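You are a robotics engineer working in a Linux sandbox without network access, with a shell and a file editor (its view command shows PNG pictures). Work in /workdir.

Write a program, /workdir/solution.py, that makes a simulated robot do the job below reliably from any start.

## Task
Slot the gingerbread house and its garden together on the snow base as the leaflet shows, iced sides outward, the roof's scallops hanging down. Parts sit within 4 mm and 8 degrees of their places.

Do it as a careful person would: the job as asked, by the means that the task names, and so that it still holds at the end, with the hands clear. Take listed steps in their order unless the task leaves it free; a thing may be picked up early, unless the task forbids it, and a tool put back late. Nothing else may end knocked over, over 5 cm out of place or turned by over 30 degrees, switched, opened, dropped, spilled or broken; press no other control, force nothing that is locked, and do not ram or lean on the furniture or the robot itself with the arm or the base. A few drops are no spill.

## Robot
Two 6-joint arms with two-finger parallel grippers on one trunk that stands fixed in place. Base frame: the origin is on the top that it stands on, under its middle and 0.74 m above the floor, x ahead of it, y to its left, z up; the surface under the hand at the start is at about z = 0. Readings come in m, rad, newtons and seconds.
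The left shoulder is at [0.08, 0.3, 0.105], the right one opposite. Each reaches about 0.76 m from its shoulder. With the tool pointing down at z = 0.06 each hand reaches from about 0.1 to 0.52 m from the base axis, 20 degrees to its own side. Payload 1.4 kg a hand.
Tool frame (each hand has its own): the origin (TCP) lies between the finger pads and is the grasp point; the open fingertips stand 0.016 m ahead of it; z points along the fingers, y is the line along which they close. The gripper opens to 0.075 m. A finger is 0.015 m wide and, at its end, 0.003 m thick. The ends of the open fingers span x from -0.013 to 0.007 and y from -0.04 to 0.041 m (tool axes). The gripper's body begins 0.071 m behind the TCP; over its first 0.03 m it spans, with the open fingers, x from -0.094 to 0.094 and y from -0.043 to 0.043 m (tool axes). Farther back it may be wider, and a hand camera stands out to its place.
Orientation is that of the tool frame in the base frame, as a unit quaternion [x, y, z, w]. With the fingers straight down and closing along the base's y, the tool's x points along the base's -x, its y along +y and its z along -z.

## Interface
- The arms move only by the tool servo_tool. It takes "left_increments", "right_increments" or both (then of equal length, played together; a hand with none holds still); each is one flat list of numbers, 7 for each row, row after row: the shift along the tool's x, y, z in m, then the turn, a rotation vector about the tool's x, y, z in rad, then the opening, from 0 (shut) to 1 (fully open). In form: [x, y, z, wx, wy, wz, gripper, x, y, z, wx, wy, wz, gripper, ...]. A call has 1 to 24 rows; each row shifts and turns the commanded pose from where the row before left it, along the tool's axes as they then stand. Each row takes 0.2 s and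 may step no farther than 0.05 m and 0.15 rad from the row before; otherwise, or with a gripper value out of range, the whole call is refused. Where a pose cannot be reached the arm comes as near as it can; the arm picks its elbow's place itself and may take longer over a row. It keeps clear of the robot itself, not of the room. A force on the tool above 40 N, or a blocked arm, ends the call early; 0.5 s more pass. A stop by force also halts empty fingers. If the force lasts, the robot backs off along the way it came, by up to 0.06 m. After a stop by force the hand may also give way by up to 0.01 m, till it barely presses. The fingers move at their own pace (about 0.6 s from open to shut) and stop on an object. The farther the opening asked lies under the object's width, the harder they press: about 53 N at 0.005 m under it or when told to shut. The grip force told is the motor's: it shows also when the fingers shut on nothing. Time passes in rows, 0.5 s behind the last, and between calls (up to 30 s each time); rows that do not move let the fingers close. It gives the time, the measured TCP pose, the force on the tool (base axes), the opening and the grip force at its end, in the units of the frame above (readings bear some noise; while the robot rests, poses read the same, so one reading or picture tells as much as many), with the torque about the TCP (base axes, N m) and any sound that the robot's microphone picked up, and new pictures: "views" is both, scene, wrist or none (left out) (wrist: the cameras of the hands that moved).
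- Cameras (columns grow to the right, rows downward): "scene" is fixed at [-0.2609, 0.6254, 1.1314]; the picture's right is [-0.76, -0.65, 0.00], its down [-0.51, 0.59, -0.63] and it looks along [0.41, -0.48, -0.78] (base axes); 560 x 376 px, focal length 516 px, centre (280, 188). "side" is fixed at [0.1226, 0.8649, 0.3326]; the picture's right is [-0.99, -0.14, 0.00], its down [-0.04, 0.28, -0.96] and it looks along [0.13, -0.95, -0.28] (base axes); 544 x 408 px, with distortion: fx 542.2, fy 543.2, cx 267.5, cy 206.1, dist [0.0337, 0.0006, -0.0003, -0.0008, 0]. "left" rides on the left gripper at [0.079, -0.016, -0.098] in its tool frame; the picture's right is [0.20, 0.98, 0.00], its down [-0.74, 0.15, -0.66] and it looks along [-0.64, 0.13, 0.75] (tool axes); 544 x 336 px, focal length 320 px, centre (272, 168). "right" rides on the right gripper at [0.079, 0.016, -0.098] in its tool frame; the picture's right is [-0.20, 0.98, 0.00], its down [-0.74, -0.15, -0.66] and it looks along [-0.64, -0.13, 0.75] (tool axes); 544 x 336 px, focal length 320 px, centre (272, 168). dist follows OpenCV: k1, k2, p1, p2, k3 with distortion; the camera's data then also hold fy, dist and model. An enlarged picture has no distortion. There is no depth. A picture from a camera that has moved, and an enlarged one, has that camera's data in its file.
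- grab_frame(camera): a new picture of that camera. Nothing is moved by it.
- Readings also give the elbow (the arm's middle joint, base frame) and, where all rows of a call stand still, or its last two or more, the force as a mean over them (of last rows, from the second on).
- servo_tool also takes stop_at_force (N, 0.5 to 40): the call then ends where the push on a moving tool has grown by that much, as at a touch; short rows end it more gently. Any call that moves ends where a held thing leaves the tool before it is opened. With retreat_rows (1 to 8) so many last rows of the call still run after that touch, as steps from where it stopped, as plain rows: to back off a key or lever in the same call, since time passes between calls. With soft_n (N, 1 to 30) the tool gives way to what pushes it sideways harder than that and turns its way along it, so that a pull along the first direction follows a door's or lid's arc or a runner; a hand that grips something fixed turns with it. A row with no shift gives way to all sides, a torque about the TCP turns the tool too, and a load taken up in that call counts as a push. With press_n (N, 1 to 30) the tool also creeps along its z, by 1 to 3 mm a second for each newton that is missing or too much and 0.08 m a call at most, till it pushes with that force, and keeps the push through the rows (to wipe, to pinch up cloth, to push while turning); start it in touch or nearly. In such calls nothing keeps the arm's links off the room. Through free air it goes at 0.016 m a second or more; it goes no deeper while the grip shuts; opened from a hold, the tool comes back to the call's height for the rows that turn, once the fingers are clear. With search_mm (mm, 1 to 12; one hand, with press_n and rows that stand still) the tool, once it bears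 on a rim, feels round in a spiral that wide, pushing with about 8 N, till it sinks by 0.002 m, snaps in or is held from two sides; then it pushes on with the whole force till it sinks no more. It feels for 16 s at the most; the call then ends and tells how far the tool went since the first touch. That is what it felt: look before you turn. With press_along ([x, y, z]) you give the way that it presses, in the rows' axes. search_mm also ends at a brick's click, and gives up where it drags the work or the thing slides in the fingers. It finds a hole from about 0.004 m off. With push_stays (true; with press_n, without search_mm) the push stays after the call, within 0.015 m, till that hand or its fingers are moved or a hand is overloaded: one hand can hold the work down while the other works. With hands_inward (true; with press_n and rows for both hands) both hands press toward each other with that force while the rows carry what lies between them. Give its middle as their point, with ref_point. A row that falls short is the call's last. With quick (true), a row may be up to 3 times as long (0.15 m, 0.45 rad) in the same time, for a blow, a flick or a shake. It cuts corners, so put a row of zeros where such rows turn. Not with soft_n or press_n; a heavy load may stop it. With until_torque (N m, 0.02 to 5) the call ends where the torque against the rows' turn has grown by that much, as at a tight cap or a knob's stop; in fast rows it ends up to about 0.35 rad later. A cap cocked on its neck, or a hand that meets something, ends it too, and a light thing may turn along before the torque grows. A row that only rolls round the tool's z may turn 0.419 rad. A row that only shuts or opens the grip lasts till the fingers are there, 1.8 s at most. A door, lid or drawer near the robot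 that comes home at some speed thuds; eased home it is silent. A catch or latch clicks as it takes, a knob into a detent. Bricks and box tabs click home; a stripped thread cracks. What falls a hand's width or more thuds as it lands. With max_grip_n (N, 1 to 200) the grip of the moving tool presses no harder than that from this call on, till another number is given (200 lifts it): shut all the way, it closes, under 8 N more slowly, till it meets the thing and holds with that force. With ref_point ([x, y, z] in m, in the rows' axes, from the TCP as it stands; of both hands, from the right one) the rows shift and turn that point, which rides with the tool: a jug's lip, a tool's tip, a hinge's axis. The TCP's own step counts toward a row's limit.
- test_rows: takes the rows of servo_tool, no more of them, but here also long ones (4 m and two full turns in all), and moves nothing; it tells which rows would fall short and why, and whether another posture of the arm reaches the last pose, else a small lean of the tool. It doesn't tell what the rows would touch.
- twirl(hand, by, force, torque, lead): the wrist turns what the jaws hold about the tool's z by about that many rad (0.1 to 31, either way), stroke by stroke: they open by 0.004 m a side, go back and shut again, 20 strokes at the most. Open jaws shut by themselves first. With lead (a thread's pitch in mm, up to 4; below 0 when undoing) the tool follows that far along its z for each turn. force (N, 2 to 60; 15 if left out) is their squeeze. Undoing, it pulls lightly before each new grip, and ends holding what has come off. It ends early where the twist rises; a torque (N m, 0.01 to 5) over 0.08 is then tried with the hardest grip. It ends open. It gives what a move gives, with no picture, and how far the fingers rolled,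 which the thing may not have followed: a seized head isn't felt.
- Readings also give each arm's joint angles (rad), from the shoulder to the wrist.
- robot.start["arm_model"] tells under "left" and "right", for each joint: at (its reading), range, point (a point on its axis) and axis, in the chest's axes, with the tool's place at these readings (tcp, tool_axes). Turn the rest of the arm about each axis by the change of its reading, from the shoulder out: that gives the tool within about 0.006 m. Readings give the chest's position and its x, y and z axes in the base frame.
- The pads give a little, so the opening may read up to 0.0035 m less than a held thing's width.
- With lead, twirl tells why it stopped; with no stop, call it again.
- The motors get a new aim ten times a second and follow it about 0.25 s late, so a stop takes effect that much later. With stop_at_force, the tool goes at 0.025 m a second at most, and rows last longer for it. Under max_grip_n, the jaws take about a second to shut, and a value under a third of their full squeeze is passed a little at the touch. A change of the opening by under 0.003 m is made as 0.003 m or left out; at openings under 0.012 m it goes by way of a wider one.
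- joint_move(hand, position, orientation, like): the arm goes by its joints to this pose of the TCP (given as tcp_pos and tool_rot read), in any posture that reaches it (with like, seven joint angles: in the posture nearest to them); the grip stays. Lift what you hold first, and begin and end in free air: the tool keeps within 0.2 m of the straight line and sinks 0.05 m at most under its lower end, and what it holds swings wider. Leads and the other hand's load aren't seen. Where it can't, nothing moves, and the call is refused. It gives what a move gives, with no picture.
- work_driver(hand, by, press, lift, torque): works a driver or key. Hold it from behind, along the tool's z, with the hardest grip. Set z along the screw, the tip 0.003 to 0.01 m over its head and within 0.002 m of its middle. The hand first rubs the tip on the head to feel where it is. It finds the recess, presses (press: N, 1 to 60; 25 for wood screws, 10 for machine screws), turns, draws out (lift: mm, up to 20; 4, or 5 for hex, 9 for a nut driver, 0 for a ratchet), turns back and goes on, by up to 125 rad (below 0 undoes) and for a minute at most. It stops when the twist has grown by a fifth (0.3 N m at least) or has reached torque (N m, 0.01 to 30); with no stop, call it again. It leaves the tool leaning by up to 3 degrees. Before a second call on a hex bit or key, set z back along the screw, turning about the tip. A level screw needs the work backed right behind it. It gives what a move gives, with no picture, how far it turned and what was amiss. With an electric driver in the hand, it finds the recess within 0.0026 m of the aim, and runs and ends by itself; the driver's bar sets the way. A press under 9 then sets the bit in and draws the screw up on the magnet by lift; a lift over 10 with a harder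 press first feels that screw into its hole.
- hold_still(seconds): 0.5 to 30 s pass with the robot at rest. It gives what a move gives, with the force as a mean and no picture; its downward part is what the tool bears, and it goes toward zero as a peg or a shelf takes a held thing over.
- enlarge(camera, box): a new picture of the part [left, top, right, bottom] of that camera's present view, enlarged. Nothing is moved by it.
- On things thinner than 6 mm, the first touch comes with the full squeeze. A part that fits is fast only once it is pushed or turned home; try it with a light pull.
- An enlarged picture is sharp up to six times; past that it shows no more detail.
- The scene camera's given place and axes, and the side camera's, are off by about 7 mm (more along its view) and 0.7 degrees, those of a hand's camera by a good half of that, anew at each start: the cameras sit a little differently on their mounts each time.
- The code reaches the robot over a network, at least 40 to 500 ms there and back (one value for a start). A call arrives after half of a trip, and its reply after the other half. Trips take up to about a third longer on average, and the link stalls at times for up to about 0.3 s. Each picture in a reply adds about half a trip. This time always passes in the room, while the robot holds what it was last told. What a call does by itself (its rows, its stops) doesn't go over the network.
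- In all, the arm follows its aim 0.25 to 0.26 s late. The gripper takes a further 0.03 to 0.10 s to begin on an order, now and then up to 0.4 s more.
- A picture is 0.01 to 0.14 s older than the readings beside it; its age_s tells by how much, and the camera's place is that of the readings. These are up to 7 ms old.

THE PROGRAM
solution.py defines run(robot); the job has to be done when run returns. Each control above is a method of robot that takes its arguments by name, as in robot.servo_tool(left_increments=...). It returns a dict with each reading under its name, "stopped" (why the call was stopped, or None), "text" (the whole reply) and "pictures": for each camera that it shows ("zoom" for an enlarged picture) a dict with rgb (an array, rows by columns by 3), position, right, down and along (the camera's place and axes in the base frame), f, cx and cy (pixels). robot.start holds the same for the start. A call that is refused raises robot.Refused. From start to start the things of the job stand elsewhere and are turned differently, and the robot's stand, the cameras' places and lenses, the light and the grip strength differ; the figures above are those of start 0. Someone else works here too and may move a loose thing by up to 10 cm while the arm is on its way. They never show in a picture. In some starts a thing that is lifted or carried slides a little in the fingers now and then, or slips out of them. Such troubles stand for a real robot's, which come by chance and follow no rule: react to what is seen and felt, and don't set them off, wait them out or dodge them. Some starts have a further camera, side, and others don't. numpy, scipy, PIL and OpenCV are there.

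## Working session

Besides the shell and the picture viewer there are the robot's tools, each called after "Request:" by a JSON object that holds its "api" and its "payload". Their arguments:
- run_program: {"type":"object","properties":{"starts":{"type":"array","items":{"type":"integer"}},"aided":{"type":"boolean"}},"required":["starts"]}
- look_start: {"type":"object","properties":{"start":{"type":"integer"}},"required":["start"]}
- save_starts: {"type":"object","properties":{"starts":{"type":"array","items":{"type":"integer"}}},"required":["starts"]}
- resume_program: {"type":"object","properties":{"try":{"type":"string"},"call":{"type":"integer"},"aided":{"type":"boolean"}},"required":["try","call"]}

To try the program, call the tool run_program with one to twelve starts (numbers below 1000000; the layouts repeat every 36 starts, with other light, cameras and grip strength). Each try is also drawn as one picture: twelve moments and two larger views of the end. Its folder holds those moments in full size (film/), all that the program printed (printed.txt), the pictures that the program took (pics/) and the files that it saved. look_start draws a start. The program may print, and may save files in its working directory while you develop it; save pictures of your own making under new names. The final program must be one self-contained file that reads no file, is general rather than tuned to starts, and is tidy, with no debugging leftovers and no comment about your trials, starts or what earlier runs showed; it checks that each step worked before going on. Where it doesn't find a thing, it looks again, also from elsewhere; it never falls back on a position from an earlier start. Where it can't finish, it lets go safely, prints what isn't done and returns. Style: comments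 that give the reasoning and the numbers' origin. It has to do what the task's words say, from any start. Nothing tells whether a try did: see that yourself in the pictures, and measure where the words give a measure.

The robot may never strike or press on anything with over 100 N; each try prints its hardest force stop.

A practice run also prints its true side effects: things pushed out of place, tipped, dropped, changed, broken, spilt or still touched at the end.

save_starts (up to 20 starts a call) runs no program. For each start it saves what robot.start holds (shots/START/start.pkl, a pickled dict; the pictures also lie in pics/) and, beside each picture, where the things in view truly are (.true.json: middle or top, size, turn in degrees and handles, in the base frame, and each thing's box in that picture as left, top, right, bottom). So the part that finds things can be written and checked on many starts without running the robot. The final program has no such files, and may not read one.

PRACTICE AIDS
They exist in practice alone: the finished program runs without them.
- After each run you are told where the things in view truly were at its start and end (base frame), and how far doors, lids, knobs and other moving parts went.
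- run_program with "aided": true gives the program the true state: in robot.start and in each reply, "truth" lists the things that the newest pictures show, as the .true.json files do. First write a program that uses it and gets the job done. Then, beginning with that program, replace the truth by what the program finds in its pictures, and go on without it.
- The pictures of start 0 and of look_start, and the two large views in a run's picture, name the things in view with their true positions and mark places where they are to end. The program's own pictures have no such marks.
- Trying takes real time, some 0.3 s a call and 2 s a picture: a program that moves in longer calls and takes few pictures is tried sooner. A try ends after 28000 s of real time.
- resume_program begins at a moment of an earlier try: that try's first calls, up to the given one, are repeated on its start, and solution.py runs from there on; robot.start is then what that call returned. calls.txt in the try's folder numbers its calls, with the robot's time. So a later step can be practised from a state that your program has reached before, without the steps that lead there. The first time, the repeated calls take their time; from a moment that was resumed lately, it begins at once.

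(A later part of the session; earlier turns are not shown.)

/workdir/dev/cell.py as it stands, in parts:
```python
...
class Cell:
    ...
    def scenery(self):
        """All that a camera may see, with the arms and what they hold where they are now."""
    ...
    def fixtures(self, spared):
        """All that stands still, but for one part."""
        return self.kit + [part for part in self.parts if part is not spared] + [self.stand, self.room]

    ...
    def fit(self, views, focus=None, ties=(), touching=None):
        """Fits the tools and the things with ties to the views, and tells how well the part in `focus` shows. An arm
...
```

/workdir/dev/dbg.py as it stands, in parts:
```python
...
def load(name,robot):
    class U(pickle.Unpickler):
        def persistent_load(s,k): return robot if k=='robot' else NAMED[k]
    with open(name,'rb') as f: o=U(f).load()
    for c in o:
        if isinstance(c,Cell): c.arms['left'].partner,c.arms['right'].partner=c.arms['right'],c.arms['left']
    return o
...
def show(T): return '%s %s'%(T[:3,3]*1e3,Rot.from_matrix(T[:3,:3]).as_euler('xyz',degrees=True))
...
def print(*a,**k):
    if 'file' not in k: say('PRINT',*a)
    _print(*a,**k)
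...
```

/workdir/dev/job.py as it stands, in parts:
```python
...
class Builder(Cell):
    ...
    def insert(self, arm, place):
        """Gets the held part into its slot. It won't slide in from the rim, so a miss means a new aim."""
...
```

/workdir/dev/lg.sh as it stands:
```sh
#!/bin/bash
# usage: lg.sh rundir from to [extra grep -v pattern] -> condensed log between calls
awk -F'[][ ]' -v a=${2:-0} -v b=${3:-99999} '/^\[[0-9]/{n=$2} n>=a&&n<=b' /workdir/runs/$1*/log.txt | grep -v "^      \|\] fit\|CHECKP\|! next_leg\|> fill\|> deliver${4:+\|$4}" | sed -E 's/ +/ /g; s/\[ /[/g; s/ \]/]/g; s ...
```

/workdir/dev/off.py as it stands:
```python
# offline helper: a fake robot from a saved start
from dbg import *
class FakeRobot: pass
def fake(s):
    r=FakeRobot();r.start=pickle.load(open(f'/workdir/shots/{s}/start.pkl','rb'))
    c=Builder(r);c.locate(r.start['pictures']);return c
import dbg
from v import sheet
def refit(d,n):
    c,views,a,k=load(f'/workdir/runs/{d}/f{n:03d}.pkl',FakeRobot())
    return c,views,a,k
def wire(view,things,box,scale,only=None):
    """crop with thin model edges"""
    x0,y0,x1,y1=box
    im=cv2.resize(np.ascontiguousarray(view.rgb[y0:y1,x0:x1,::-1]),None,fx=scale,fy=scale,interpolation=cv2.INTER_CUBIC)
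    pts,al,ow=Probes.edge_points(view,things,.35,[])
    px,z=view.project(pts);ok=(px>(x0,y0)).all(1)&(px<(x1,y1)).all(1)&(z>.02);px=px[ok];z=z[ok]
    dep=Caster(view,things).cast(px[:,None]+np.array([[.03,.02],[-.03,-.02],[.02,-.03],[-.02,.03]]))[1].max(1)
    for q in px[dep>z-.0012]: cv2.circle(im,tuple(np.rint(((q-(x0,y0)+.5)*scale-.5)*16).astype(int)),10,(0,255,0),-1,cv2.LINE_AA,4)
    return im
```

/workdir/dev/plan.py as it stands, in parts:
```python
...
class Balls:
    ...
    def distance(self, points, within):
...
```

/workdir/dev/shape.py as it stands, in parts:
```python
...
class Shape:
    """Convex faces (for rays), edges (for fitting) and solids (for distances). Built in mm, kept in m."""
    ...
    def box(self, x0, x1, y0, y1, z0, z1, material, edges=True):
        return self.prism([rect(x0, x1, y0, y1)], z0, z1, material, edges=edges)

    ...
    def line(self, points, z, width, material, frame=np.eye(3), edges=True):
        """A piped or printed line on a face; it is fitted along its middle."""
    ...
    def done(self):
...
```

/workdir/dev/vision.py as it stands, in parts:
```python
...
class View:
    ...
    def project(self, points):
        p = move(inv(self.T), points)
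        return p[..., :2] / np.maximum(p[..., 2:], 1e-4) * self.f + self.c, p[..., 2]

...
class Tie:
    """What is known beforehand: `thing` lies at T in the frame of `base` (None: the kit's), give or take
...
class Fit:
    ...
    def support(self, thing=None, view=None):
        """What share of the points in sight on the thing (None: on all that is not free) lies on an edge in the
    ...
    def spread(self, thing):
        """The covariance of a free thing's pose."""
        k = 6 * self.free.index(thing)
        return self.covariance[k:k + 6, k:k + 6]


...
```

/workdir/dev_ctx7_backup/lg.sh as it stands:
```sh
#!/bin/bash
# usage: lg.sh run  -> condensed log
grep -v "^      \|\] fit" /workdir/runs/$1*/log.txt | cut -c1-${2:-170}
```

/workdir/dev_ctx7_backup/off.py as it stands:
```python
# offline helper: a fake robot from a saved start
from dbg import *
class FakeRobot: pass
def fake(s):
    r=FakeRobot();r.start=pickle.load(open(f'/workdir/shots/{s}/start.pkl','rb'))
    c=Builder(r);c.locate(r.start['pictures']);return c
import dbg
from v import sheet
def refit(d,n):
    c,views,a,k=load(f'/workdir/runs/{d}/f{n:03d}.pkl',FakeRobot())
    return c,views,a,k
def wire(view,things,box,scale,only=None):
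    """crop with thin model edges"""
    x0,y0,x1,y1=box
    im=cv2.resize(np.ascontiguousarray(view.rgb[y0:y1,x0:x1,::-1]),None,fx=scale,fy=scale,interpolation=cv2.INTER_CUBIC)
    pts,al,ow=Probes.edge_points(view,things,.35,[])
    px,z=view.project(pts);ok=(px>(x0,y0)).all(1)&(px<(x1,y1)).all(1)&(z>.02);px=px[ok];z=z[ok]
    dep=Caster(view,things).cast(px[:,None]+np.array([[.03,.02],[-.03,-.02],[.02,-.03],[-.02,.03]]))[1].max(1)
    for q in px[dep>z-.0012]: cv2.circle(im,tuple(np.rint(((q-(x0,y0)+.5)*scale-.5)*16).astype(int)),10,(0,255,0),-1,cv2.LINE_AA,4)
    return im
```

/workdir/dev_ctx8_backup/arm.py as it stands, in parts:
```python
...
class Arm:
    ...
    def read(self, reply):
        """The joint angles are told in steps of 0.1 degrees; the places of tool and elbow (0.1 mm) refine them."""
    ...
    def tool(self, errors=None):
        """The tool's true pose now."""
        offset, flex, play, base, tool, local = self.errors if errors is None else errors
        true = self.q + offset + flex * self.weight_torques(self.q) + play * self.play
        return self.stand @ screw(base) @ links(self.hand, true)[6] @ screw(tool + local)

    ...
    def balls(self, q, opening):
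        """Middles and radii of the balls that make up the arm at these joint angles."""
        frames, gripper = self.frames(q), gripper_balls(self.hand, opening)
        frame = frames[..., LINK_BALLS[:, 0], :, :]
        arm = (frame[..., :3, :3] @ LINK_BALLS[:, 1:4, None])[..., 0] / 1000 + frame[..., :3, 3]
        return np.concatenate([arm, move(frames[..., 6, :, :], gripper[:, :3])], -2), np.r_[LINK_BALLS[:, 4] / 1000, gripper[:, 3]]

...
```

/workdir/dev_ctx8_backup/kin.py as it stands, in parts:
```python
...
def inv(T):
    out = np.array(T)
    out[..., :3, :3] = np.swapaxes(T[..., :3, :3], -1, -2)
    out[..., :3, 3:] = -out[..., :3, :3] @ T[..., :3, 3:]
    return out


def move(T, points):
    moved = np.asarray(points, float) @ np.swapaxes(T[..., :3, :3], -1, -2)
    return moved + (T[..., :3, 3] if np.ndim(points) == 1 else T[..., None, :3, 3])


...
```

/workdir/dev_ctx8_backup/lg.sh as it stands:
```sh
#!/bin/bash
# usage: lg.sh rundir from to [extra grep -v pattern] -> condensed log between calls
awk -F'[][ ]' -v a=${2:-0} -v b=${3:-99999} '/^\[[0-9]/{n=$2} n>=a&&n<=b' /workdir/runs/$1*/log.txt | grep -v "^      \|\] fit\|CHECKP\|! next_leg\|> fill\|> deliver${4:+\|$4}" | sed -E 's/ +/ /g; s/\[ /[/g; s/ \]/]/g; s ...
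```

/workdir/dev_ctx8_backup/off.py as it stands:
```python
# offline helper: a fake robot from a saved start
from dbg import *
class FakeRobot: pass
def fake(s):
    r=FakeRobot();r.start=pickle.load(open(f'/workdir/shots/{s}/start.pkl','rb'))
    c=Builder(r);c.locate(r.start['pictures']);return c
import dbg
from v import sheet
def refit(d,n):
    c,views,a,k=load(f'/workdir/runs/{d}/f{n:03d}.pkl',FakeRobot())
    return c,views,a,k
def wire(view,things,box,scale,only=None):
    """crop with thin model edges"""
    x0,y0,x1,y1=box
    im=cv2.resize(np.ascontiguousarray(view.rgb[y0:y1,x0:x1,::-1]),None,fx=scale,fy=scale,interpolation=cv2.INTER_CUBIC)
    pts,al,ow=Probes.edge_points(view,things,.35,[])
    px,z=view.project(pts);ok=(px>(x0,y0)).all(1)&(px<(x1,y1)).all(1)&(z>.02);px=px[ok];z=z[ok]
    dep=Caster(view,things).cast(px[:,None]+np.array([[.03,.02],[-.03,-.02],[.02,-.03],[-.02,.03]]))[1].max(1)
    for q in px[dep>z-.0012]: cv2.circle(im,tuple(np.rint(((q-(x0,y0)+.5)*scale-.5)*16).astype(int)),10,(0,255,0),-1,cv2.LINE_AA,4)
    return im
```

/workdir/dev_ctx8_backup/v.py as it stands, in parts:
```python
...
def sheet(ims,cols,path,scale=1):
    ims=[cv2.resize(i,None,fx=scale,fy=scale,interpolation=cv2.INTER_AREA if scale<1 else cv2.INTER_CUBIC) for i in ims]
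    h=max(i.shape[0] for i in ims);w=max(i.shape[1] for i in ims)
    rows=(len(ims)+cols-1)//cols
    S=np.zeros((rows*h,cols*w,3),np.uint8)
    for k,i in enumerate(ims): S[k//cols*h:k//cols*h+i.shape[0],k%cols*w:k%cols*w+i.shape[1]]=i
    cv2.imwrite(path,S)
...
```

```bash
cd /workdir; dev/lg.sh 051_start16 750 1052 "> dip\|> approach\|> bring\|> insert\|> pinch\|> take\|> inspect"| cut -c1-150 | grep -v "> look.*f\[-\?[0-3]\.[0-9]* -\?[0-3]\.[0-9]* -\?[0-3]\.[0-9]*\]" | head -50; cat > /tmp/t8.py <<'E'
import sys,warnings; sys.path.insert(0,'/workdir/dev'); warnings.simplefilter('ignore')
from off import *
import glob
# refit the ridge in the saved fits
d=sys.argv[1]
for n in range(int(sys.argv[2]),int(sys.argv[3])):
    try: c,views,a,k=refit(d,n)
    except FileNotFoundError: continue
    r=c.places[6].part
    if len(views)<2: continue
    focus,ties=a[0],(a[1] if len(a)>1 else [])
    c.fit(views,focus,list(ties)+[Tie(r,None,r.T,[.003,.001,.0005,.005,.005,.01])])
    f=FITS[-1];print(n,focus.thing.name,'%.2f'%f.support(r),show(r.T),np.sqrt(np.diag(f.spread(r)))[:3]*1e3)
E
grep -n "=====\|] fit" runs/051_start16/log.txt | grep -A1 "=====" | grep -v "^--" | cut -c1-40 | tail -22 | tr '\n' ';'
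```

```text
750 ===== left stick
750 > next_leg (0) left stick right [455. -345. 12.] [0. 0. 0.] -> left stick [302. 51. 17.] [0. 0. 0.] grasp [-0.8 2.9 47.2] [180. -30. -75.] w10
767 SLIDEMISS 4.6 right stick [-0.2 0.4 -1.8]
775 > look (3) r tips [-0.4 -0.9 25.2 -0.4 -0.9 25.2] rot [0.2 0.6 -0.4] F5.2 f[-2.1 -6.5 -1.8] 
794 > look (3) r tips [-0.8 -0.1 0.9 -0.8 -0.1 0.9] rot [-0.4 0.3 0.2] F5.7 f[1.6 5.6 1.3] 
796 SLIDEMISS 4.7 right None [0.2 -0.4 -2.7]
799 ===== right stick
799 > next_leg (0) right stick right [385. -345. 12.] [0. 0. 0.] -> right stick [302. -1. 17.] [0. 0. 0.] grasp [-0.8 -3. 53.6] [180. -15. 75.] w10
842 > look (3) r tips [-0.8 -0.2 1.5 -0.8 -0.2 1.5] rot [-0.5 0.1 0.3] F4.0 f[1.6 4.8 0.5] 
844 SLIDEMISS 4.8 right None [0.6 -1.3 -2.4]
847 ===== tree
847 > next_leg (0) tree left [320. -155. 12.] [0. 0. 0.] -> tree [288. 97. 17.] [0. 0. 0.] grasp [0. 1.8 54.8] [180. 15. 90.] w7
908 ===== man
908 > next_leg (0) man right [320. -240. 12.] [0. 0. 0.] -> man [288. -47. 17.] [0. 0. 0.] grasp [-0. -1.8 66.8] [-180. 15. -90.] w7
963 polish 156 man 0.60 x1 [286.7 -46.9 17.3] [1.3 1. 0.4]
963 > confirm (9) man [286.7 -46.9 17.3] [1.3 1. 0.4] 
963 ===== left fence
963 > next_leg (0) left fence right [240. -245. 12.] [0. 0. 0.] -> left fence [238. 85. 17.] [0. 0. 0.] grasp [-0. -1.8 30.8] [-180. 15. -90.] w7
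982 > look (3) r tips [0.5 -1.1 25.3 0.9 -1.1 24.6] rot [-0.7 0. -0.4] F5.8 f[-1.7 -4.4 -2.3] 
1003 > look (3) r tips [-0.8 -0.3 0.9 -0.3 -0.3 2.2] rot [1.2 0.3 -0.5] F6.4 f[2.7 5.9 2.4] 
1005 SLIDEMISS 5.6 right None [-0.4 0.8 -3.3]
1008 ===== right fence
1008 > next_leg (0) right fence right [240. -155. 12.] [0. 0. 0.] -> right fence [238. -35. 17.] [0. 0. 0.] grasp [-0. -0. 31.] [-180. 0. -90.] w7
1010 ! approach Stopped ['out of reach']
1010 PRINT right fence: out of reach
1010 > next_leg (0) right fence right [240. -155. 12.] [0. 0. 0.] -> right fence [238. -35. 17.] [0. 0. 0.] grasp [-0. -0. 31.] [-180. 0. -90.] w7
384:[511 968] fit 88 0.2s x1 share 0.66 ;446:[598 1109] ===== front gumdrop;449:[603 1126] fit 101 0.3s x2 share 0.2;516:[710 1288] ===== chimney;519:[713 1293] fit 117 0.1s x1 share 0.7;553:[750 1347] ===== left stick;556:[757 1362] fit 124 0.1s x1 share 0.5;588:[799 1427] ===== right stick;591:[806 1445] fit 132 0.1s x1 share 0.6;622:[847 1511] ===== tree;625:[855 1530] fit 140 0.4s x2W share 0.;652:[908 1641] ===== man;655:[914 1652] fit 147 0.7s x2 share 0.4;686:[963 1734] ===== left fence;689:[967 1741] fit 157 0.4s x2W share 0.;720:[1008 1803] ===== right fence;726:[1014 1815] fit 165 0.2s x1 share 0.;781:[1080 1945] ===== chimney;784:[1083 1952] fit 195 0.7s x2 share 0.;875:[1178 2064] ===== front gumdrop;880:[1178 2071] ===== chimney;883:[1181 2080] fit 225 0.6s x2 share 0.;
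```

```bash
cd /workdir/dev; python3 /tmp/t8.py 051_start16 119 172 | cut -c1-80 | awk '$3>0.4' | awk 'NR%2==0'; grep -A2 "^\[1009\|^\[1010" ../runs/051_start16/log.txt | cut -c1-200 | head; python3 - <<'E'
import pickle
L=pickle.load(open('/workdir/runs/051_start16/calls.pkl','rb'))
for n,name,k,r in L:
    if n in (1009,1010): print(n,name,list(k),len(list(k.values())[0])//7,r['text'][:700])
E
```

```text
[1010 1809]   ! approach Stopped ['out of reach']
[1010 1809] PRINT right fence: out of reach
[1010 1809]   > next_leg (0) right fence EMPTY right [ 240. -155.   12.] [0. 0. 0.] -> right fence [238. -35.  17.] [0. 0. 0.] grasp [-0. -0. 31.] [-180.    0.  -90.] w7
[1014 1815] fit 165 0.2s x1 share 0.75 | right f320 0.81 d[ 0.   0.3 -0.4 -3.3 -1.3  0.6]
      fence 0.75 at [ 240.2 -155.1   11.9] [-0.1 -0.2  0.1] sd [ 0.5  0.3  0.3  4.6 17.3  6. ]
1009 servo_tool ['left_increments'] 24 t: 1548.1
left_tcp_pos: [0.2034, 0.2626, 0.3799]
left_tool_rot: [0.011, 0.805, -0.111, 0.582]
left_wrist_force: [0.0, 0.7, -2.7]
left_wrist_torque: [-0.04, 0.08, -0.01]
left_opening: 0.075
left_finger_force: 0.1
left_joint angles: [0.323, -0.897, 0.0, 1.623, 1.148, 1.686, 0.211]
left_elbow: [-0.1172, 0.3589, 0.27]
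right_tcp_pos: [0.2442, 0.1049, 0.0771]
right_tool_rot: [-0.68, 0.725, 0.095, 0.048]
right_wrist_force: [-0.4, 0.1, -1.5]
right_wrist_torque: [0.03, 0.0, -0.03]
right_opening: 0.0209
right_finger_force: 0.0
right_joint angles: [1.126, 0.726, 0.0, 1.009, 1.246, 1.429, -0.368]
right_elbow: [0.1441, -0.1238, 0.302]
left joints allow a turn about the tool's z of: [0.0, 0.0]
chest posit
1010 servo_tool ['left_increments'] 19 t: 1549.3
left_tcp_pos: [0.2077, 0.2836, 0.405]
left_tool_rot: [0.003, 0.785, -0.055, 0.617]
left_wrist_force: [-1.0, -0.2, -3.2]
left_wrist_torque: [-0.03, 0.06, 0.03]
left_opening: 0.075
left_finger_force: 0.2
left_joint angles: [0.319, -0.869, 0.0, 1.546, 1.134, 1.792, 0.138]
left_elbow: [-0.1119, 0.357, 0.2751]
left hand out of reach, approached as far as the arm can: row 3 (row 3: the arm can't take that pose from this posture; short by 0.012 m and 0.052 rad)
right_tcp_pos: [0.2443, 0.1049, 0.0773]
right_tool_rot: [-0.68, 0.725, 0.095, 0.048]
right_wrist_force: [-0.4, -0.2, -2.0]
right_wrist_torque: [0.08, -0.01, -0.03]
right_opening: 0.0209
right_finger_force: 0.1
right_joint angles: [Traceback (most recent call last):
  File "/tmp/t8.py", line 12, in <module>
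    c.fit(views,focus,list(ties)+[Tie(r,None,r.T,[.003,.001,.0005,.005,.005,.01])])
    ~~~~~^^^^^^^^^^^^^^^^^^^^^^^^^^^^^^^^^^^^^^^^^^^^^^^^^^^^^^^^^^^^^^^^^^^^^^^^^^
  File "/workdir/dev/cell.py", line 114, in fit
    fit, share = fit_part(scenes, focus, ties) if focus else (Fit(scenes, ties).run(), 0)
                 ~~~~~~~~^^^^^^^^^^^^^^^^^^^^^
  File "/workdir/dev/vision.py", line 333, in fit_part
    fit = Fit(scenes, ties).run()
  File "/workdir/dev/dbg.py", line 53, in run_
    def run_(s): FITS.append(s);return _run(s)
                                       ~~~~^^^
  File "/workdir/dev/vision.py", line 295, in run
    covariance = np.linalg.inv(P.T @ P)
    ainv = _umath_linalg.inv(a, signature=signature)
    raise LinAlgError("Singular matrix")
numpy.linalg.LinAlgError: Singular matrix
```

```bash
cd /workdir/dev; sed -i 's/c.fit(views,focus,list(ties)+/c.fit(views,focus,[t for t in ties if t.thing is not r]+/' /tmp/t8.py; python3 /tmp/t8.py 051_start16 119 172 | cut -c1-80 | awk '$3>0.35'  | awk 'NR%2==0'
```

```text
120 chimney 0.56 [395.9  25.7 133.5] [-0.3 -0.3 -0.1] [0.1 0.2 0.1]
122 chimney 0.54 [395.7  25.8 133.5] [-0.2 -0.2  0.3] [0.1 0.2 0.1]
126 stick 0.61 [396.4  25.1 133.4] [-0.4 -0.1 -0.2] [0.1 0.3 0.1]
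128 stick 0.58 [396.3  25.2 133.4] [-0.4 -0.1 -0.2] [0.1 0.3 0.1]
130 stick 0.50 [395.7  25.8 133.5] [-0.4 -0.2 -0. ] [0.1 0.3 0.1]
134 stick 0.54 [395.9  25.5 133.5] [-0.3 -0.  -0.1] [0.2 0.2 0.2]
136 stick 0.58 [395.9  25.6 133.4] [-0.2 -0.  -0.1] [0.1 0.2 0.2]
138 stick 0.60 [395.7  26.2 133.2] [-0.2 -0.1 -0.2] [0.2 0.3 0.2]
142 tree 0.58 [396.   25.7 133.5] [-0.3 -0.3 -0.1] [2.5 0.5 0.2]
144 tree 0.57 [395.8  25.7 133.8] [-0.3 -0.3 -0.1] [2.5 0.5 0.2]
149 man 0.58 [399.9  25.1 133.1] [-0.2 -0.1 -0.2] [1.  0.4 0.2]
151 man 0.56 [398.5  25.3 133. ] [-0.2 -0.  -0.3] [2.3 0.4 0.2]
153 man 0.57 [397.7  24.8 133.2] [-0.2  0.  -0.1] [1.  0.4 0.2]
```

```bash
cd /workdir/dev; ./lg.sh 051_start16 865 910 "> approach\|> bring"| cut -c1-150; cat > /tmp/t9.py <<'E'
import sys,warnings; sys.path.insert(0,'/workdir/dev'); warnings.simplefilter('ignore')
from off import *
# clearance of the arms to the placed parts at the ends of calls: DIR checkpoint from to
d=sys.argv[1];n0,(c,)=load(f'/workdir/runs/{d}/c_{sys.argv[2]}.pkl',FakeRobot())
L=pickle.load(open(f'/workdir/runs/{d}/calls.pkl','rb'))
for n,name,k,r in L:
    if int(sys.argv[3])<=n<=int(sys.argv[4]) and name=='servo_tool':
        arm=c.arms[list(k)[0].split('_')[0]];arm.read(r)
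        pts,rad=arm.balls(arm.q,arm.opening);res=[]
        for t in c.fixtures(None):
            g=t.shape.distance(move(inv(t.T),pts[2:]),rad[2:]+.012)-rad[2:]
            if g.min()<.008: res.append('%s %.1f(b%d)'%(t.name,g.min()*1e3,g.argmin()+2))
        print(n,arm.hand[0],len(list(k.values())[0])//7,show(arm.tool()),arm.force,*res)
E
python3 /tmp/t9.py 051_start16 13 895 935 | sed -E 's/ +/ /g' | cut -c1-150
```

```text
866 > pinch (1) left tcp [320.3 -152.8 67.2] [177.8 15.1 92.3] open 7.0 F6.5 6.50
867 > take (10) left tcp [318. -151.9 90.1] [178.1 15. 92.6] open 6.9 F6.9 
877 > look (3) l tips [0. 1.7 21.3 0.1 1.7 21.4] rot [0.2 0.3 -0.2] F6.0 f[-1. -0.5 1.3] 
885 > look (3) l tips [1.2 0.3 17.4 1.3 0.3 17.5] rot [0. -0.2 -0.2] F6.3 f[0.4 0.7 -0.5] 
895 > look (3) l tips [1.3 -0.9 17.6 1.5 -0.9 17.6] rot [-0.1 -0.1 -0.3] F6.1 f[-1.2 0.7 -0.4] 
900 > dip (1) l tips [-1. 1. 1.5 -1. 1. 2.3] rot [1.8 2.5 0.1] F6.5 f[-1.5 1.3 0.5] 
903 > look (3) l tips [-0.8 0.9 1.6 -0.8 0.9 2.4] rot [1.6 2.5 0.] F6.5 f[-1.5 1.3 0.5] 
903 > insert (26) l tips [-0.8 0.9 1.6 -0.8 0.9 2.4] rot [1.6 2.5 0.] F6.5 f[-1.5 1.3 0.5] True
908 > inspect (3) left tcp [288.5 110.3 118.] [-176.7 12.5 90.9] open 20.9 F0.0 
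908 ===== man
908 > next_leg (0) man right [320. -240. 12.] [0. 0. 0.] -> man [288. -47. 17.] [0. 0. 0.] grasp [-0. -1.8 66.8] [-180. 15. -90.] w7
896 l 5 [288.4 98.6 89.3] [-179.9 14.8 90. ] [-0.4 0.7 0.1] tree 0.0(b32)
897 l 5 [287.6 98.8 89.3] [-179.8 14.7 90. ] [-0.7 0.9 0.3] tree 0.0(b43)
898 l 5 [288.7 97.3 89.5] [179.9 14.9 90.3] [-0.8 1.1 0. ] tree 0.0(b32)
899 l 5 [289. 97.6 89.4] [179.9 14.8 90.3] [ 0.7 -0.3 0. ] tree 0.0(b32)
900 l 6 [289. 97.7 73.7] [-177.4 13.1 90.9] [-1.5 1.3 0.5] roof 7.8(b161) tree 0.0(b32) ridge 5.1(b17)
904 l 3 [286.9 98.5 74. ] [-176.9 12.9 90.9] [-1.1 0.5 0. ] roof 5.4(b161) tree 5.2(b47) ridge 5.4(b17)
905 l 12 [288.5 110.4 118. ] [-176.7 12.5 90.9] [ 0.2 0.1 -2.6]
909 l 19 [287.1 250.6 194.3] [177.9 32.2 178.2] [ 1.7 -1.7 2.5]
910 l 3 [287.5 250.5 194.4] [178. 32.3 178.4] [-0.2 -0.3 -0.8]
911 r 3 [167.4 46.8 103.2] [148.6 19.9 158.3] [-1.3 0.1 -0.7]
912 r 24 [ 308.2 -223.7 117.6] [-177.3 15. -102.9] [ 0.2 0.8 -1.5]
913 r 11 [ 318.6 -250.5 105.7] [179.5 15.1 -90. ] [-2. 0.7 -0.8]
915 r 1 [ 318.5 -250.4 105.1] [179.9 15.2 -90.2] [ 3.6 -0.3 1.1]
916 r 7 [ 318.5 -244.4 77.7] [179.5 14.8 -90.5] [ 0.6 -1. 2.1] man 4.9(b48)
918 r 1 [ 319.2 -243.5 78.8] [-179.5 14.9 -90.3] [3.2 0.6 0.6] man 5.9(b60)
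919 r 1 [ 319.4 -242.8 80. ] [-179. 14.7 -89.9] [3. 0.2 0.4] man 6.2(b56)
920 r 1 [ 319.2 -242.8 78.7] [-179.2 14.7 -89.7] [0.4 0.3 2.4] man 5.9(b56)
921 r 2 [ 318.8 -242.5 77.5] [-179.4 14.7 -89.6] [ 0.7 -0.1 4.2] man 0.0(b32)
922 r 6 [ 316.7 -242.6 99.7] [-179.5 14.6 -90. ] [-0.4 -0.1 -2.2] man 2.8(b36)
923 r 18 [288. -51.1 105.1] [179.5 14.6 -90.4] [-3.8 -4.1 -2.4]
924 l 24 [179. 34.1 115.3] [-144.2 18.5 -162.5] [ 2.6 -1.1 1.7]
925 l 4 [169.6 24.9 112.4] [-142.7 16.6 -162. ] [ 2.4 -0.7 2. ]
926 l 1 [169.5 24.9 112.4] [-142.8 16.5 -161.9] [0.2 0. 0.2]
930 r 2 [287.9 -49.1 101.2] [179.6 14.9 -90.1] [3.2 2.8 1.5]
931 r 1 [288.6 -48.6 100.7] [179.7 15. -90.1] [-0.3 -0.4 -0.9]
935 r 5 [291. -48.2 100.8] [-179.6 15. -90.2] [-0.2 -0.1 -0.3]
```

```bash
cd /workdir/dev; cat > /tmp/t10.py <<'E'
import sys,warnings; sys.path.insert(0,'/workdir/dev'); warnings.simplefilter('ignore')
from off import *
ims=[]
for spec in sys.argv[1:]:
    d,n,v=spec.split(':');c,views,a,k=refit(d,int(n));c.scenery();view=views[int(v)]
    arm=c.arms[view.mount.name].partner
    sc=1.5;im=cv2.resize(np.ascontiguousarray((255*(view.rgb[:,:,::-1]/255.)**.6).astype(np.uint8)),None,fx=sc,fy=sc)
    sh=Shape().box(-94,7,-43,43,-101,-71,'finger').done()
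    for e in sh.edges:
        p,z=view.project(move(arm.tool(),e));p=np.rint((p+.5)*sc-.5).astype(int)
        if (z>0.02).all(): cv2.line(im,tuple(p[0]),tuple(p[1]),(0,255,0),1,cv2.LINE_AA)
    ims.append(im)
sheet(ims,2,'/tmp/a.png',1)
E
grep "] fit 14[3-6]\|] fit 15[0-3]" ../runs/051_start16/log.txt | cut -c1-60; python3 /tmp/t10.py 051_start16:145:2 051_start16:152:2 051_start16:130:2 051_start16:122:2
```

```text
[885 1594] fit 143 1.5s x2 share 0.38 | left f320 0.77 d[ 0.
[895 1613] fit 144 1.3s x2 share 0.42 | left f320 0.79 d[ 0.
[903 1629] fit 145 1.3s x2 share 0.44 | left f320 0.69 d[-0.
[908 1641] fit 146 1.7s x2 share 0.50 | left f320 0.64 d[ 0.
[934 1687] fit 150 1.2s x2 share 0.54 | right f320 0.64 d[-0
[945 1704] fit 151 1.2s x2 share 0.54 | right f320 0.64 d[-0
[949 1710] fit 152 1.3s x2 share 0.54 | right f320 0.60 d[-0
[954 1719] fit 153 1.6s x2 share 0.42 | right f320 0.60 d[0.
```

View /tmp/a.png

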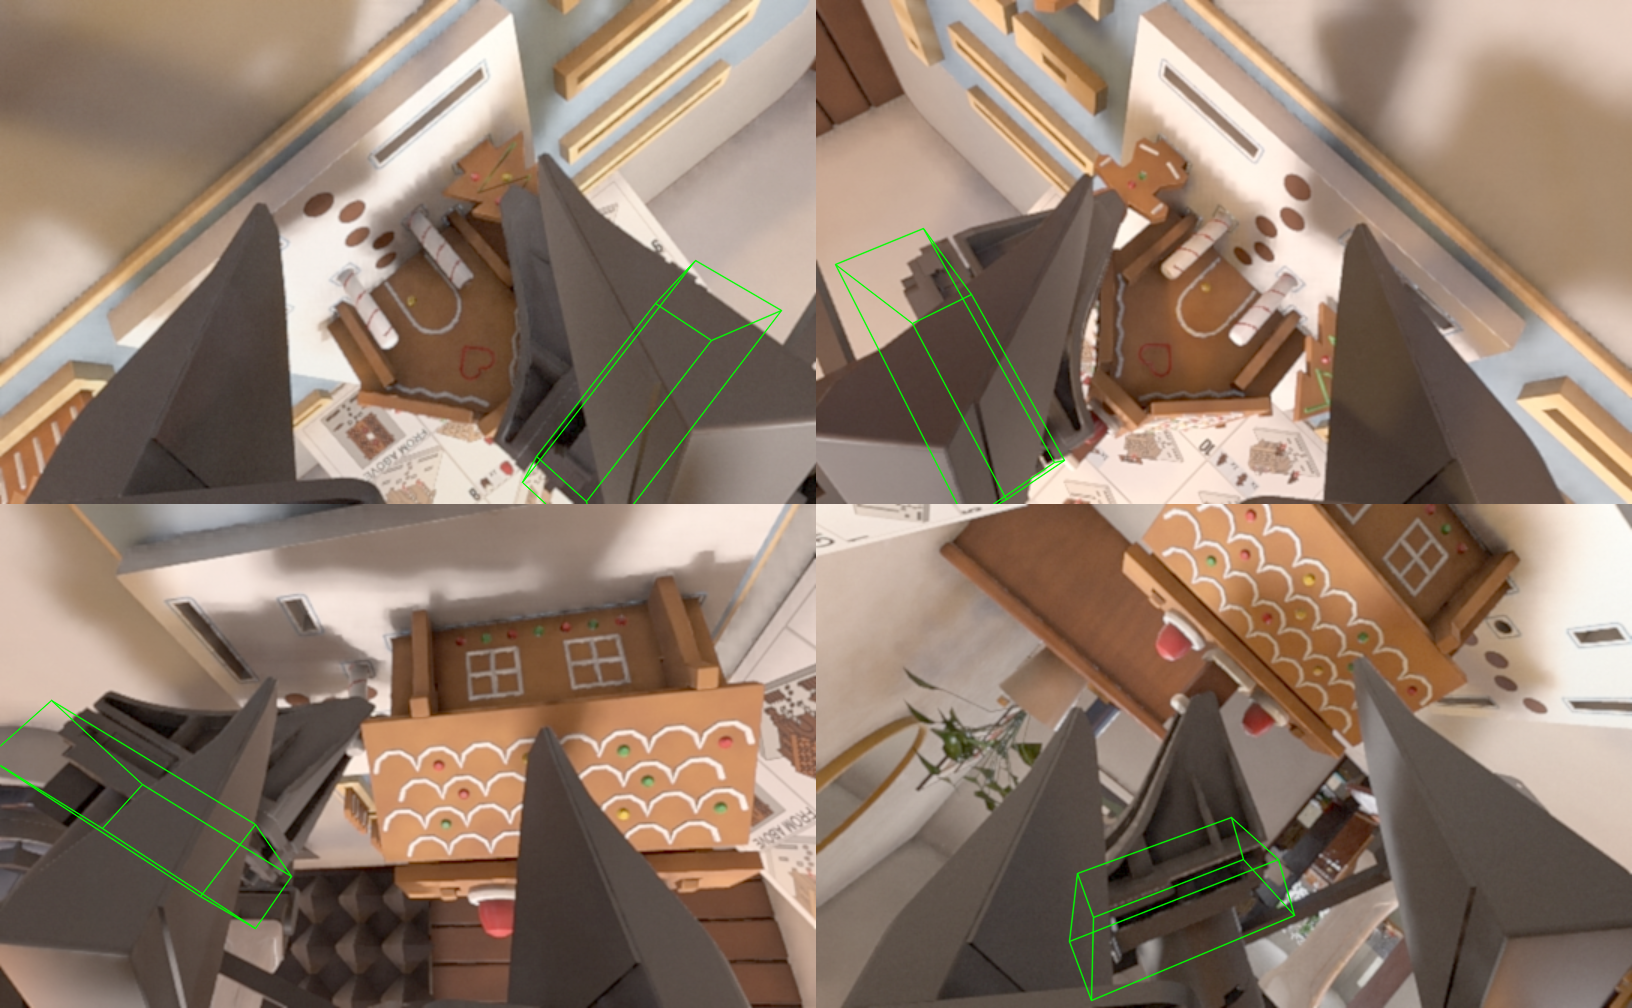

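```bash
cd /workdir/dev; grep -h "polish.*\(chimney\|gumdrop\|ridge\)" ../runs/051_start{4,5,2}/log.txt | cut -c1-100 | tail -22 | sed -E 's/ +/ /g'; python3 - <<'E'
import json
for t in json.load(open('/workdir/shots/4/pics/000_scene.true.json'))['things']:
    if 'gum' in t['name'] or 'chim' in t['name'] or 'ridge' in t['name']: print(t)
E
cat > /tmp/t11.py <<'E'
import sys,warnings; sys.path.insert(0,'/workdir/dev'); warnings.simplefilter('ignore')
from off import *
ims=[]
for spec in sys.argv[2:]:
    d,n,v=spec.split(':');c,views,a,k=refit(d,int(n));c.fit(views,*a,**k);things=c.scenery();view=views[int(v)];part=a[0].thing
    px=view.project(move(part.T,part.shape.corners))[0];m=(px.min(0)+px.max(0))/2;r=max(np.ptp(px,axis=0).max()*float(sys.argv[1]),20)
    box=[int(x) for x in (*np.maximum(m-r,0),*np.minimum(m+r,view.size))]
    im=wire(view,things,box,400/(2*r));im=np.pad(im,((0,410-im.shape[0]),(0,410-im.shape[1]),(0,0)));cv2.putText(im,spec,(4,20),0,.6,(0,255,255),1);ims.append(im)
    print(spec,show(part.T))
sheet(ims,4,'/tmp/a.png',1)
E
python3 /tmp/t11.py 0.8 051_start16:123:1 051_start16:123:0 051_start16:100:1 051_start16:100:0
```

```text
[62 155] polish 21 chimney 0.60 x1 [ 469.8 -305. 8.4] [ 0.3 -0.9 -17.6]
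[684 1299] polish 117 gumdrop 0.76 x1 [ 293.3 -240.1 7.7] [-0.2 -0.2 22.6]
[1189 2172] polish 204 chimney 0.56 x1 [394.9 26.4 139.7] [ 0.3 0.3 -1.7]
[1189 2173] polish 205 gumdrop 0.57 x1 [362.2 25.6 139.5] [-0.7 0.8 -0. ]
[1189 2173] polish 206 gumdrop 0.65 x1 [425.6 26.1 139.9] [ 0.2 -4.6 0. ]
[1189 2173] polish 207 ridge 0.65 x1 [394.4 25.5 133.3] [-0.1 0. -0. ]
[48 102] polish 15 gumdrop 0.62 x1 [ 287.7 -247.4 8.4] [-0.1 0. 60.1]
[54 136] polish 18 gumdrop 0.59 x1 [ 351.4 -187.5 8.5] [-0. -0.1 11.6]
[61 168] polish 21 chimney 0.69 x1 [ 335.3 -372. 7.9] [ 0.6 -0.2 -76.7]
[545 1072] polish 97 gumdrop 0.59 x1 [425.4 24.1 140.2] [0.4 3.3 0. ]
[1018 2141] polish 205 chimney 0.69 x1 [396.3 23.5 139.6] [0.3 0.1 0.2]
[1018 2142] polish 206 gumdrop 0.67 x1 [364.6 23.8 141.1] [ 0.2 4.2 -0.1]
[1018 2142] polish 207 gumdrop 0.66 x1 [426.7 24. 139.8] [0.4 3.6 0. ]
[1018 2142] polish 208 ridge 0.62 x1 [396.3 24.3 133.2] [1. 0.1 0.1]
[1071 2292] polish 244 chimney 0.69 x1 [395.9 24.3 139.6] [ 0.3 0.6 -0. ]
[1071 2293] polish 245 gumdrop 0.70 x2 [364.2 25.6 139.6] [ 0.2 3.2 -0.1]
[1071 2293] polish 246 gumdrop 0.64 x1 [426.5 24.4 139.7] [0.4 3.5 0. ]
[1071 2293] polish 247 ridge 0.75 x1 [395.8 24.8 133.2] [ 1. 0.1 -0.1]
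[1132 2463] polish 283 chimney 0.69 x1 [395.8 24.4 139.6] [ 0.3 0.3 -0.2]
[1132 2463] polish 284 gumdrop 0.80 x1 [364.2 25.5 139.7] [ 0.2 3.2 -0.1]
[1132 2464] polish 285 gumdrop 0.77 x1 [426.4 24.7 139.6] [ 0.4 3.3 -0. ]
[1132 2464] polish 286 ridge 0.72 x1 [395.7 25.2 133.3] [ 0.9 0. -0.2]
{'name': 'gingerbread ridge strip', 'centre': [0.3, 0.392, 0.026], 'size': [0.036, 0.15, 0.014], 'yaw': -90.0, 'tilt': 0, 'foot_top_z': [0.019, 0.033], 'box': [143, 287, 214, 347]}
{'name': 'gingerbread chimney', 'centre': [0.276, -0.197, 0.027], 'size': [0.02, 0.02, 0.036], 'yaw': 73.0, 'tilt': 0, 'foot_top_z': [0.009, 0.045], 'box': [362, 166, 374, 183]}
{'name': 'gumdrop', 'centre': [0.372, -0.219, 0.02], 'size': [0.018, 0.018, 0.021], 'yaw': -154.0, 'tilt': 0, 'foot_top_z': [0.009, 0.03], 'box': [338, 156, 344, 165]}
{'name': 'gumdrop', 'centre': [0.291, -0.29, 0.02], 'size': [0.018, 0.018, 0.021], 'yaw': -116.0, 'tilt': 0, 'foot_top_z': [0.009, 0.03], 'box': [378, 156, 385, 165]}
051_start16:123:1 [396.   25.6 139.9] [0.5 0.1 0.1]
051_start16:123:0 [396.   25.6 139.9] [0.5 0.1 0.1]
051_start16:100:1 [426.   25.8 139.9] [-1.  -0.6 -0.2]
051_start16:100:0 [426.   25.8 139.9] [-1.  -0.6 -0.2]
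```

View /tmp/a.png

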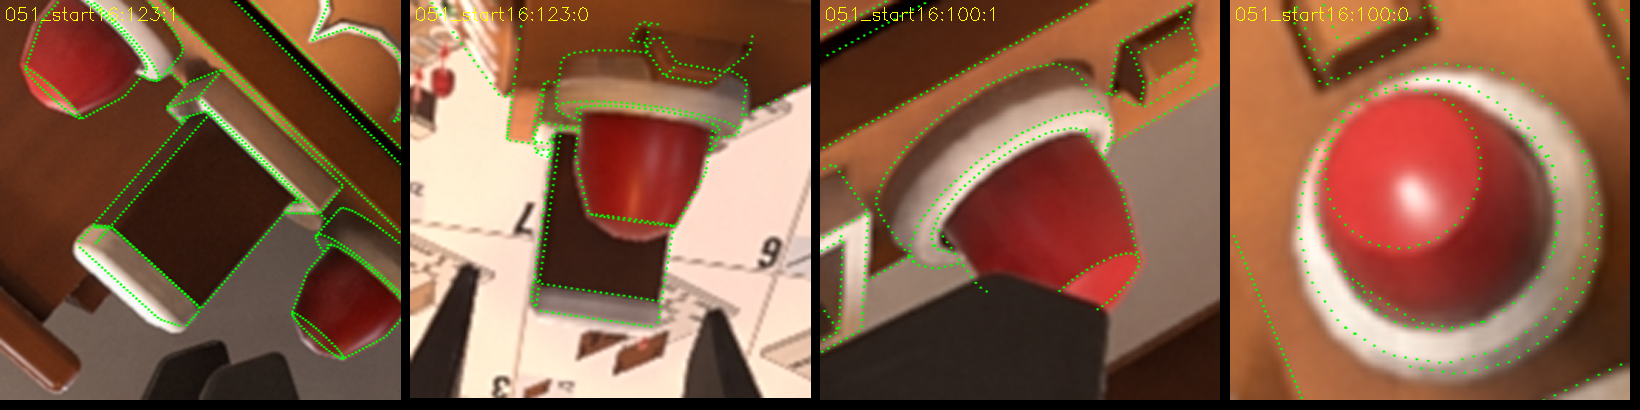

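```bash
cd /workdir; dev/lg.sh 051_start0 735 830 "> approach\|> bring"| cut -c1-140 | head -40; echo; dev/lg.sh 051_start2 845 890 "> approach\|> bring"| cut -c1-140 | head -30; echo;  dev/lg.sh 051_start1 762 905 "> approach\|> bring\|spot\|polish"| cut -c1-140 | head -50
```

```text
735 > inspect (3) right tcp [346.1 31.9 182.3] [-179.4 -30.1 -15.3] open 31.7 F0.1 
735 ===== chimney
735 > next_leg (0) chimney 
735 PRINT chimney: no part was found that a hand can take there
735 ===== left stick
735 > next_leg (0) left stick right [385. -345. 12.] [0. 0. 0.] -> left stick [302. 51. 17.] [0. 0. 0.] grasp [0.8 2.9 47.2] [-180. -30. -10
746 SLIDEMISS 4.0 right None [-1. 0.7 1.2]
752 > pinch (1) right tcp [385.5 -342. 58.2] [-177.8 -29.2 -105.8] open 9.5 F2.7 2.70
754 > pinch (1) right tcp [385. -342. 58.7] [-177.8 -29.1 -105.8] open 9.5 F2.2 2.20
756 > pinch (1) right tcp [384.9 -342. 58.7] [-177.8 -29.1 -105.9] open 8.6 F34.1 34.10
757 REPLY stopped in row 4 (right hand): the held thing left the tool; the commanded pose is now the measured one []
757 ! take Stopped ['stopped in row 4 (right hand): the held thing left the tool; the commanded pose is now the measured one']
759 PRINT left stick: stopped in row 4 (right hand): the held thing left the tool; the commanded pose is now the measured one
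759 > next_leg (0) left stick right [384.3 -345.5 23.] [-0. -1.8 0.2] -> left stick [302. 51. 17.] [0. 0. 0.] grasp [0.8 2.9 47.2] [-180. -3
771 > pinch (1) right tcp [384.1 -341.5 70.5] [-177.9 -29.7 -105.7] open 9.4 F6.9 6.90
772 > take (9) right tcp [382.4 -342.2 97.7] [-178.7 -30. -105.1] open 9.4 F7.0 
780 > look (3) r tips [0.2 0.9 24.3 0.2 0.9 24.3] rot [0.6 0.3 -0.2] F6.9 f[-0.7 -5. -0.5] 
785 > look (3) r tips [-0.9 0.4 17.1 -0.9 0.4 17.1] rot [0.4 0.1 -0.] F7.0 f[0.6 2.4 0.9] 
798 > look (3) r tips [0.2 0.6 17.5 0.2 0.6 17.5] rot [0.4 -0.2 -0.] F6.7 f[-0.4 -2. -0.3] 
809 > dip (1) r tips [0.2 -1.5 9.2 0.2 -1.5 9.2] rot [-0.9 0. -0.] F7.2 f[-1.6 -4.9 2.] 
812 > look (3) r tips [0.2 -1.5 9.2 0.2 -1.5 9.2] rot [-0.9 0. -0.] F7.2 f[-1.6 -4.9 2.] 
820 > look (3) r tips [-0. -0.5 14.3 -0. -0.5 14.3] rot [-0.4 0. 0.] F6.6 f[0.1 -0.7 0.2] 

845 polish 145 man 0.62 x1 [286.9 -47.7 16.6] [0.1 1.2 0.1]
845 > confirm (10) man [286.9 -47.7 16.6] [0.1 1.2 0.1] 
845 > inspect (13) right tcp [320.8 -91.1 128.1] [-179.2 10.9 -57.2] open 20.9 F0.1 
845 ===== left fence
845 > next_leg (0) left fence right [240. -245. 12.] [0. 0. 0.] -> left fence [238. 85. 17.] [0. 0. 0.] grasp [-0. -0. 31.] [-180. 0. -90.] 
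848 > likeness (0) fence [240. -245. 12.] [0. 0. 0.] -0.06
848 ! approach Lost ['fence']
848 PRINT left fence: the fence is not where it should be
856 WARN Gimbal lock detected. Setting third angle to zero since it is not possible to uniquely determine all angles. 1573
856 > spot (0) fence 0.57 [217.1 -243.9 12.5] [16.9 -90. 0.]
862 > spot (0) fence 0.45 [203.5 -242.1 9.] [0. 0. -152.]
862 polish 151 fence 0.08 x2 [203.5 -242.1 9.] [0. 0. -152.]
862 > spot (0) fence 0.43 [235.5 -236.4 21.] [0. 0. -20.1]
870 > spot (0) fence 0.45 [209.6 -242.4 9.] [0. 0. -149.6]
870 polish 154 fence 0.11 x2 [209.6 -242.4 9.] [0. 0. -149.6]
870 > spot (0) fence 0.39 [212.5 -240.5 16.5] [0. 0. -143.5]
878 > spot (0) fence 0.40 [232.4 -243.1 21.] [0. 0. -48.6]
878 polish 157 fence 0.08 x2 [232.4 -243.1 21.] [0. 0. -48.6]
878 > spot (0) fence 0.38 [182.9 -265.3 12.5] [26.4 90. 0.]
884 > spot (0) fence 0.42 [214.4 -253.6 9.] [0. 0. 20.9]
884 polish 160 fence 0.15 x2 [214.4 -253.6 9.] [0. 0. 20.9]
884 > spot (0) fence 0.40 [214.3 -255.3 9.] [0. 0. 19.7]

762 > inspect (3) right tcp [346.7 32.8 183.] [-177.7 -30.9 -15.9] open 32.0 F0.1 
762 ===== chimney
762 > next_leg (0) chimney right [220.4 -332. 8.3] [2.2 -1.2 -134.5] -> chimney [395. 25. 141.3] [0. 0. 0.] grasp [6. -0. 30.4] [180. 30. -0
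777 > pinch (1) right tcp [213. -336.7 38.1] [-179.1 28.4 -135.3] open 19.6 F15.0 15.00
778 > take (6) right tcp [213.4 -337.5 52.5] [-179. 28.1 -135.5] open 19.6 F16.4 
787 > look (3) r tips [0. -0.1 18.8 -0.1 -0.1 18.8] rot [0. 0.6 0.4] F15.8 f[-3.5 -5.8 -4.4] 
788 SLIDEMISS 4.8 right chimney [3.9 4.3 4.2]
795 > look (3) r tips [-0.6 1.1 6.1 -0.7 1.1 5.9] rot [-0.6 2.5 0.1] F16.1 f[0.6 1.7 0.3] 
801 > look (3) r tips [0.3 -0.2 6.4 0.3 -0.2 6.1] rot [-0.9 2.2 0.] F15.3 f[-0.6 -1.4 -0.5] 
802 > dip (1) r tips [1.9 0.3 4.7 1.9 0.3 4.2] rot [-1.2 2.2 -0.1] F15.8 f[-2.1 -3.4 1.8] 
805 > look (3) r tips [-0. 0.6 4.8 0. 0.6 4.4] rot [-1.1 3. -0.2] F15.8 f[-2.1 -3.4 1.8] 
806 SLIDEMISS 4.6 right chimney [4.5 5.3 3.4]
813 > look (3) r tips [-0.2 0.2 6.6 -0.3 0.2 6.3] rot [-0.7 2.1 0.2] F16.0 f[0.1 0.9 2.] 
816 > look (3) r tips [-0.2 0.5 6. -0.4 0.5 5.7] rot [-0.7 3.3 0.3] F16.0 f[0.1 0.9 2.] 
818 > dip (1) r tips [0.3 -0.4 4. 0.2 -0.4 3.5] rot [-1.1 3.4 0.2] F15.9 f[-1.9 -3. 0.7] 
821 > look (3) r tips [0.1 -0.3 4. 0. -0.3 3.6] rot [-1.1 3.4 0.] F15.9 f[-1.9 -3. 0.7] 
825 > look (3) r tips [-0.1 -0.1 4.8 -0. -0.1 4.9] rot [0.1 -0.4 -0.2] F15.9 f[3.3 4.8 4.7] 
833 > look (3) r tips [-0.1 -0.9 11.3 -0.3 -0.9 11.1] rot [-0.5 0.2 0.5] F15.9 f[0.8 0.7 1.3] 
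839 > look (3) r tips [-0.4 -0.6 11.1 -0.4 -0.6 11.1] rot [-0.2 0.3 0.] F15.6 f[1.3 2.4 1.4] 
840 > dip (1) r tips [-0.2 -0.3 4.1 -0.2 -0.3 3.7] rot [-0.9 0.9 0.] F15.9 f[-1.2 -1.5 2.4] 
843 > look (3) r tips [-0.3 -0.1 4.1 -0.2 -0.1 3.8] rot [-0.9 0.9 -0.2] F15.9 f[-1.2 -1.5 2.4] 
844 SLIDEMISS 4.1 right chimney [2.7 3.7 4.5]
847 > look (3) r tips [-0.1 -0.4 4.9 0.1 -0.4 5.] rot [0.2 -0.4 -0.3] F15.9 f[2.7 3.7 4.5] 
848 SLIDEMISS 4.2 right chimney [-4. -4.3 -4.]
855 > look (3) r tips [-1.1 -0.8 10.6 -1.2 -0.8 10.4] rot [-0.4 0.4 0.3] F16.1 f[-0.4 0.7 -0.3] 
866 > look (3) r tips [-0.6 -0.5 10.6 -0.6 -0.5 10.4] rot [-0.4 0.1 0.1] F15.4 f[-1.7 -2.5 -2.4] 
867 > dip (1) r tips [0.1 0.3 3. 0.1 0.3 2.5] rot [-1.2 0.7 0.] F16.1 f[-1.1 -2.1 2.4] 
870 > look (3) r tips [0.2 0.3 3.1 0.2 0.3 2.6] rot [-1.2 0.7 -0.1] F16.1 f[-1.1 -2.1 2.4] 
870 > insert (83) r tips [0.2 0.3 3.1 0.2 0.3 2.6] rot [-1.2 0.7 -0.1] F16.1 f[-1.1 -2.1 2.4] True
872 SLIDEMISS 4.4 right None [0.5 -1.7 -1.6]
885 > confirm (10) chimney 
885 > inspect (13) right tcp [288.9 -299.2 191.] [-179.5 30.8 -180.] open 74.8 F0.3 
885 > next_leg (0) chimney left [401.9 24.5 145.] [-2.2 -45.4 -0.7] -> chimney [395. 25. 141.3] [0. 0. 0.] grasp [-6. 0. 36.4] [180. 30. 180
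893 SLIDEMISS 6.0 left None [-2.7 2.8 -0.4]
901 REPLY None ['heard: crash']
901 > pinch (1) left tcp [369.1 25. 166.9] [177.9 78.3 178.1] open 22.0 F0.0 0.00
903 > pinch (1) left tcp [368.8 25.2 167.1] [177.9 78.3 177.9] open 19.2 F0.1 0.10
905 > pinch (1) left tcp [368.8 25.3 167.1] [177.6 78.3 177.6] open 19.2 F0.0 0.00
766 > pinch (1) right tcp [454.8 -341.9 58.7] [-179.5 -30. -75.3] open 9.4 F6.4 6.40
767 SLIDEMISS 4.6 right stick [-0.2 0.4 -1.8]
767 > take (7) right tcp [452.3 -343.7 84.1] [179.6 -30. -74.8] open 9.4 F5.8 
775 > look (3) r tips [-0.4 -0.9 25.2 -0.4 -0.9 25.2] rot [0.2 0.6 -0.4] F5.2 f[-2.1 -6.5 -1.8] 
780 > look (3) r tips [-0.5 0.1 19.3 -0.5 0.1 19.3] rot [0.1 0.1 -0.2] F5.3 f[-0.3 0.1 0.4] 
786 > look (3) r tips [0.5 1.6 19.6 0.5 1.6 19.6] rot [0.5 -0.3 -0.2] F5.3 f[0.3 1.7 -0.1] 
787 > dip (1) r tips [0.3 -0.6 6.2 0.3 -0.6 6.2] rot [-1.2 0.1 -0.2] F5.6 f[-0.2 -1.6 0.8] 
790 > look (3) r tips [0.3 -0.6 6.2 0.3 -0.6 6.2] rot [-1.2 0.1 -0.2] F5.6 f[-0.2 -1.6 0.8] 
794 > look (3) r tips [-0.8 -0.1 0.9 -0.8 -0.1 0.9] rot [-0.4 0.3 0.2] F5.7 f[1.6 5.6 1.3] 
794 > insert (19) r tips [-0.8 -0.1 0.9 -0.8 -0.1 0.9] rot [-0.4 0.3 0.2] F5.7 f[1.6 5.6 1.3] True
796 SLIDEMISS 4.7 right None [0.2 -0.4 -2.7]
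799 > inspect (3) right tcp [280. 55. 90.2] [180. -29.7 -14.8] open 24.4 F0.0 
```

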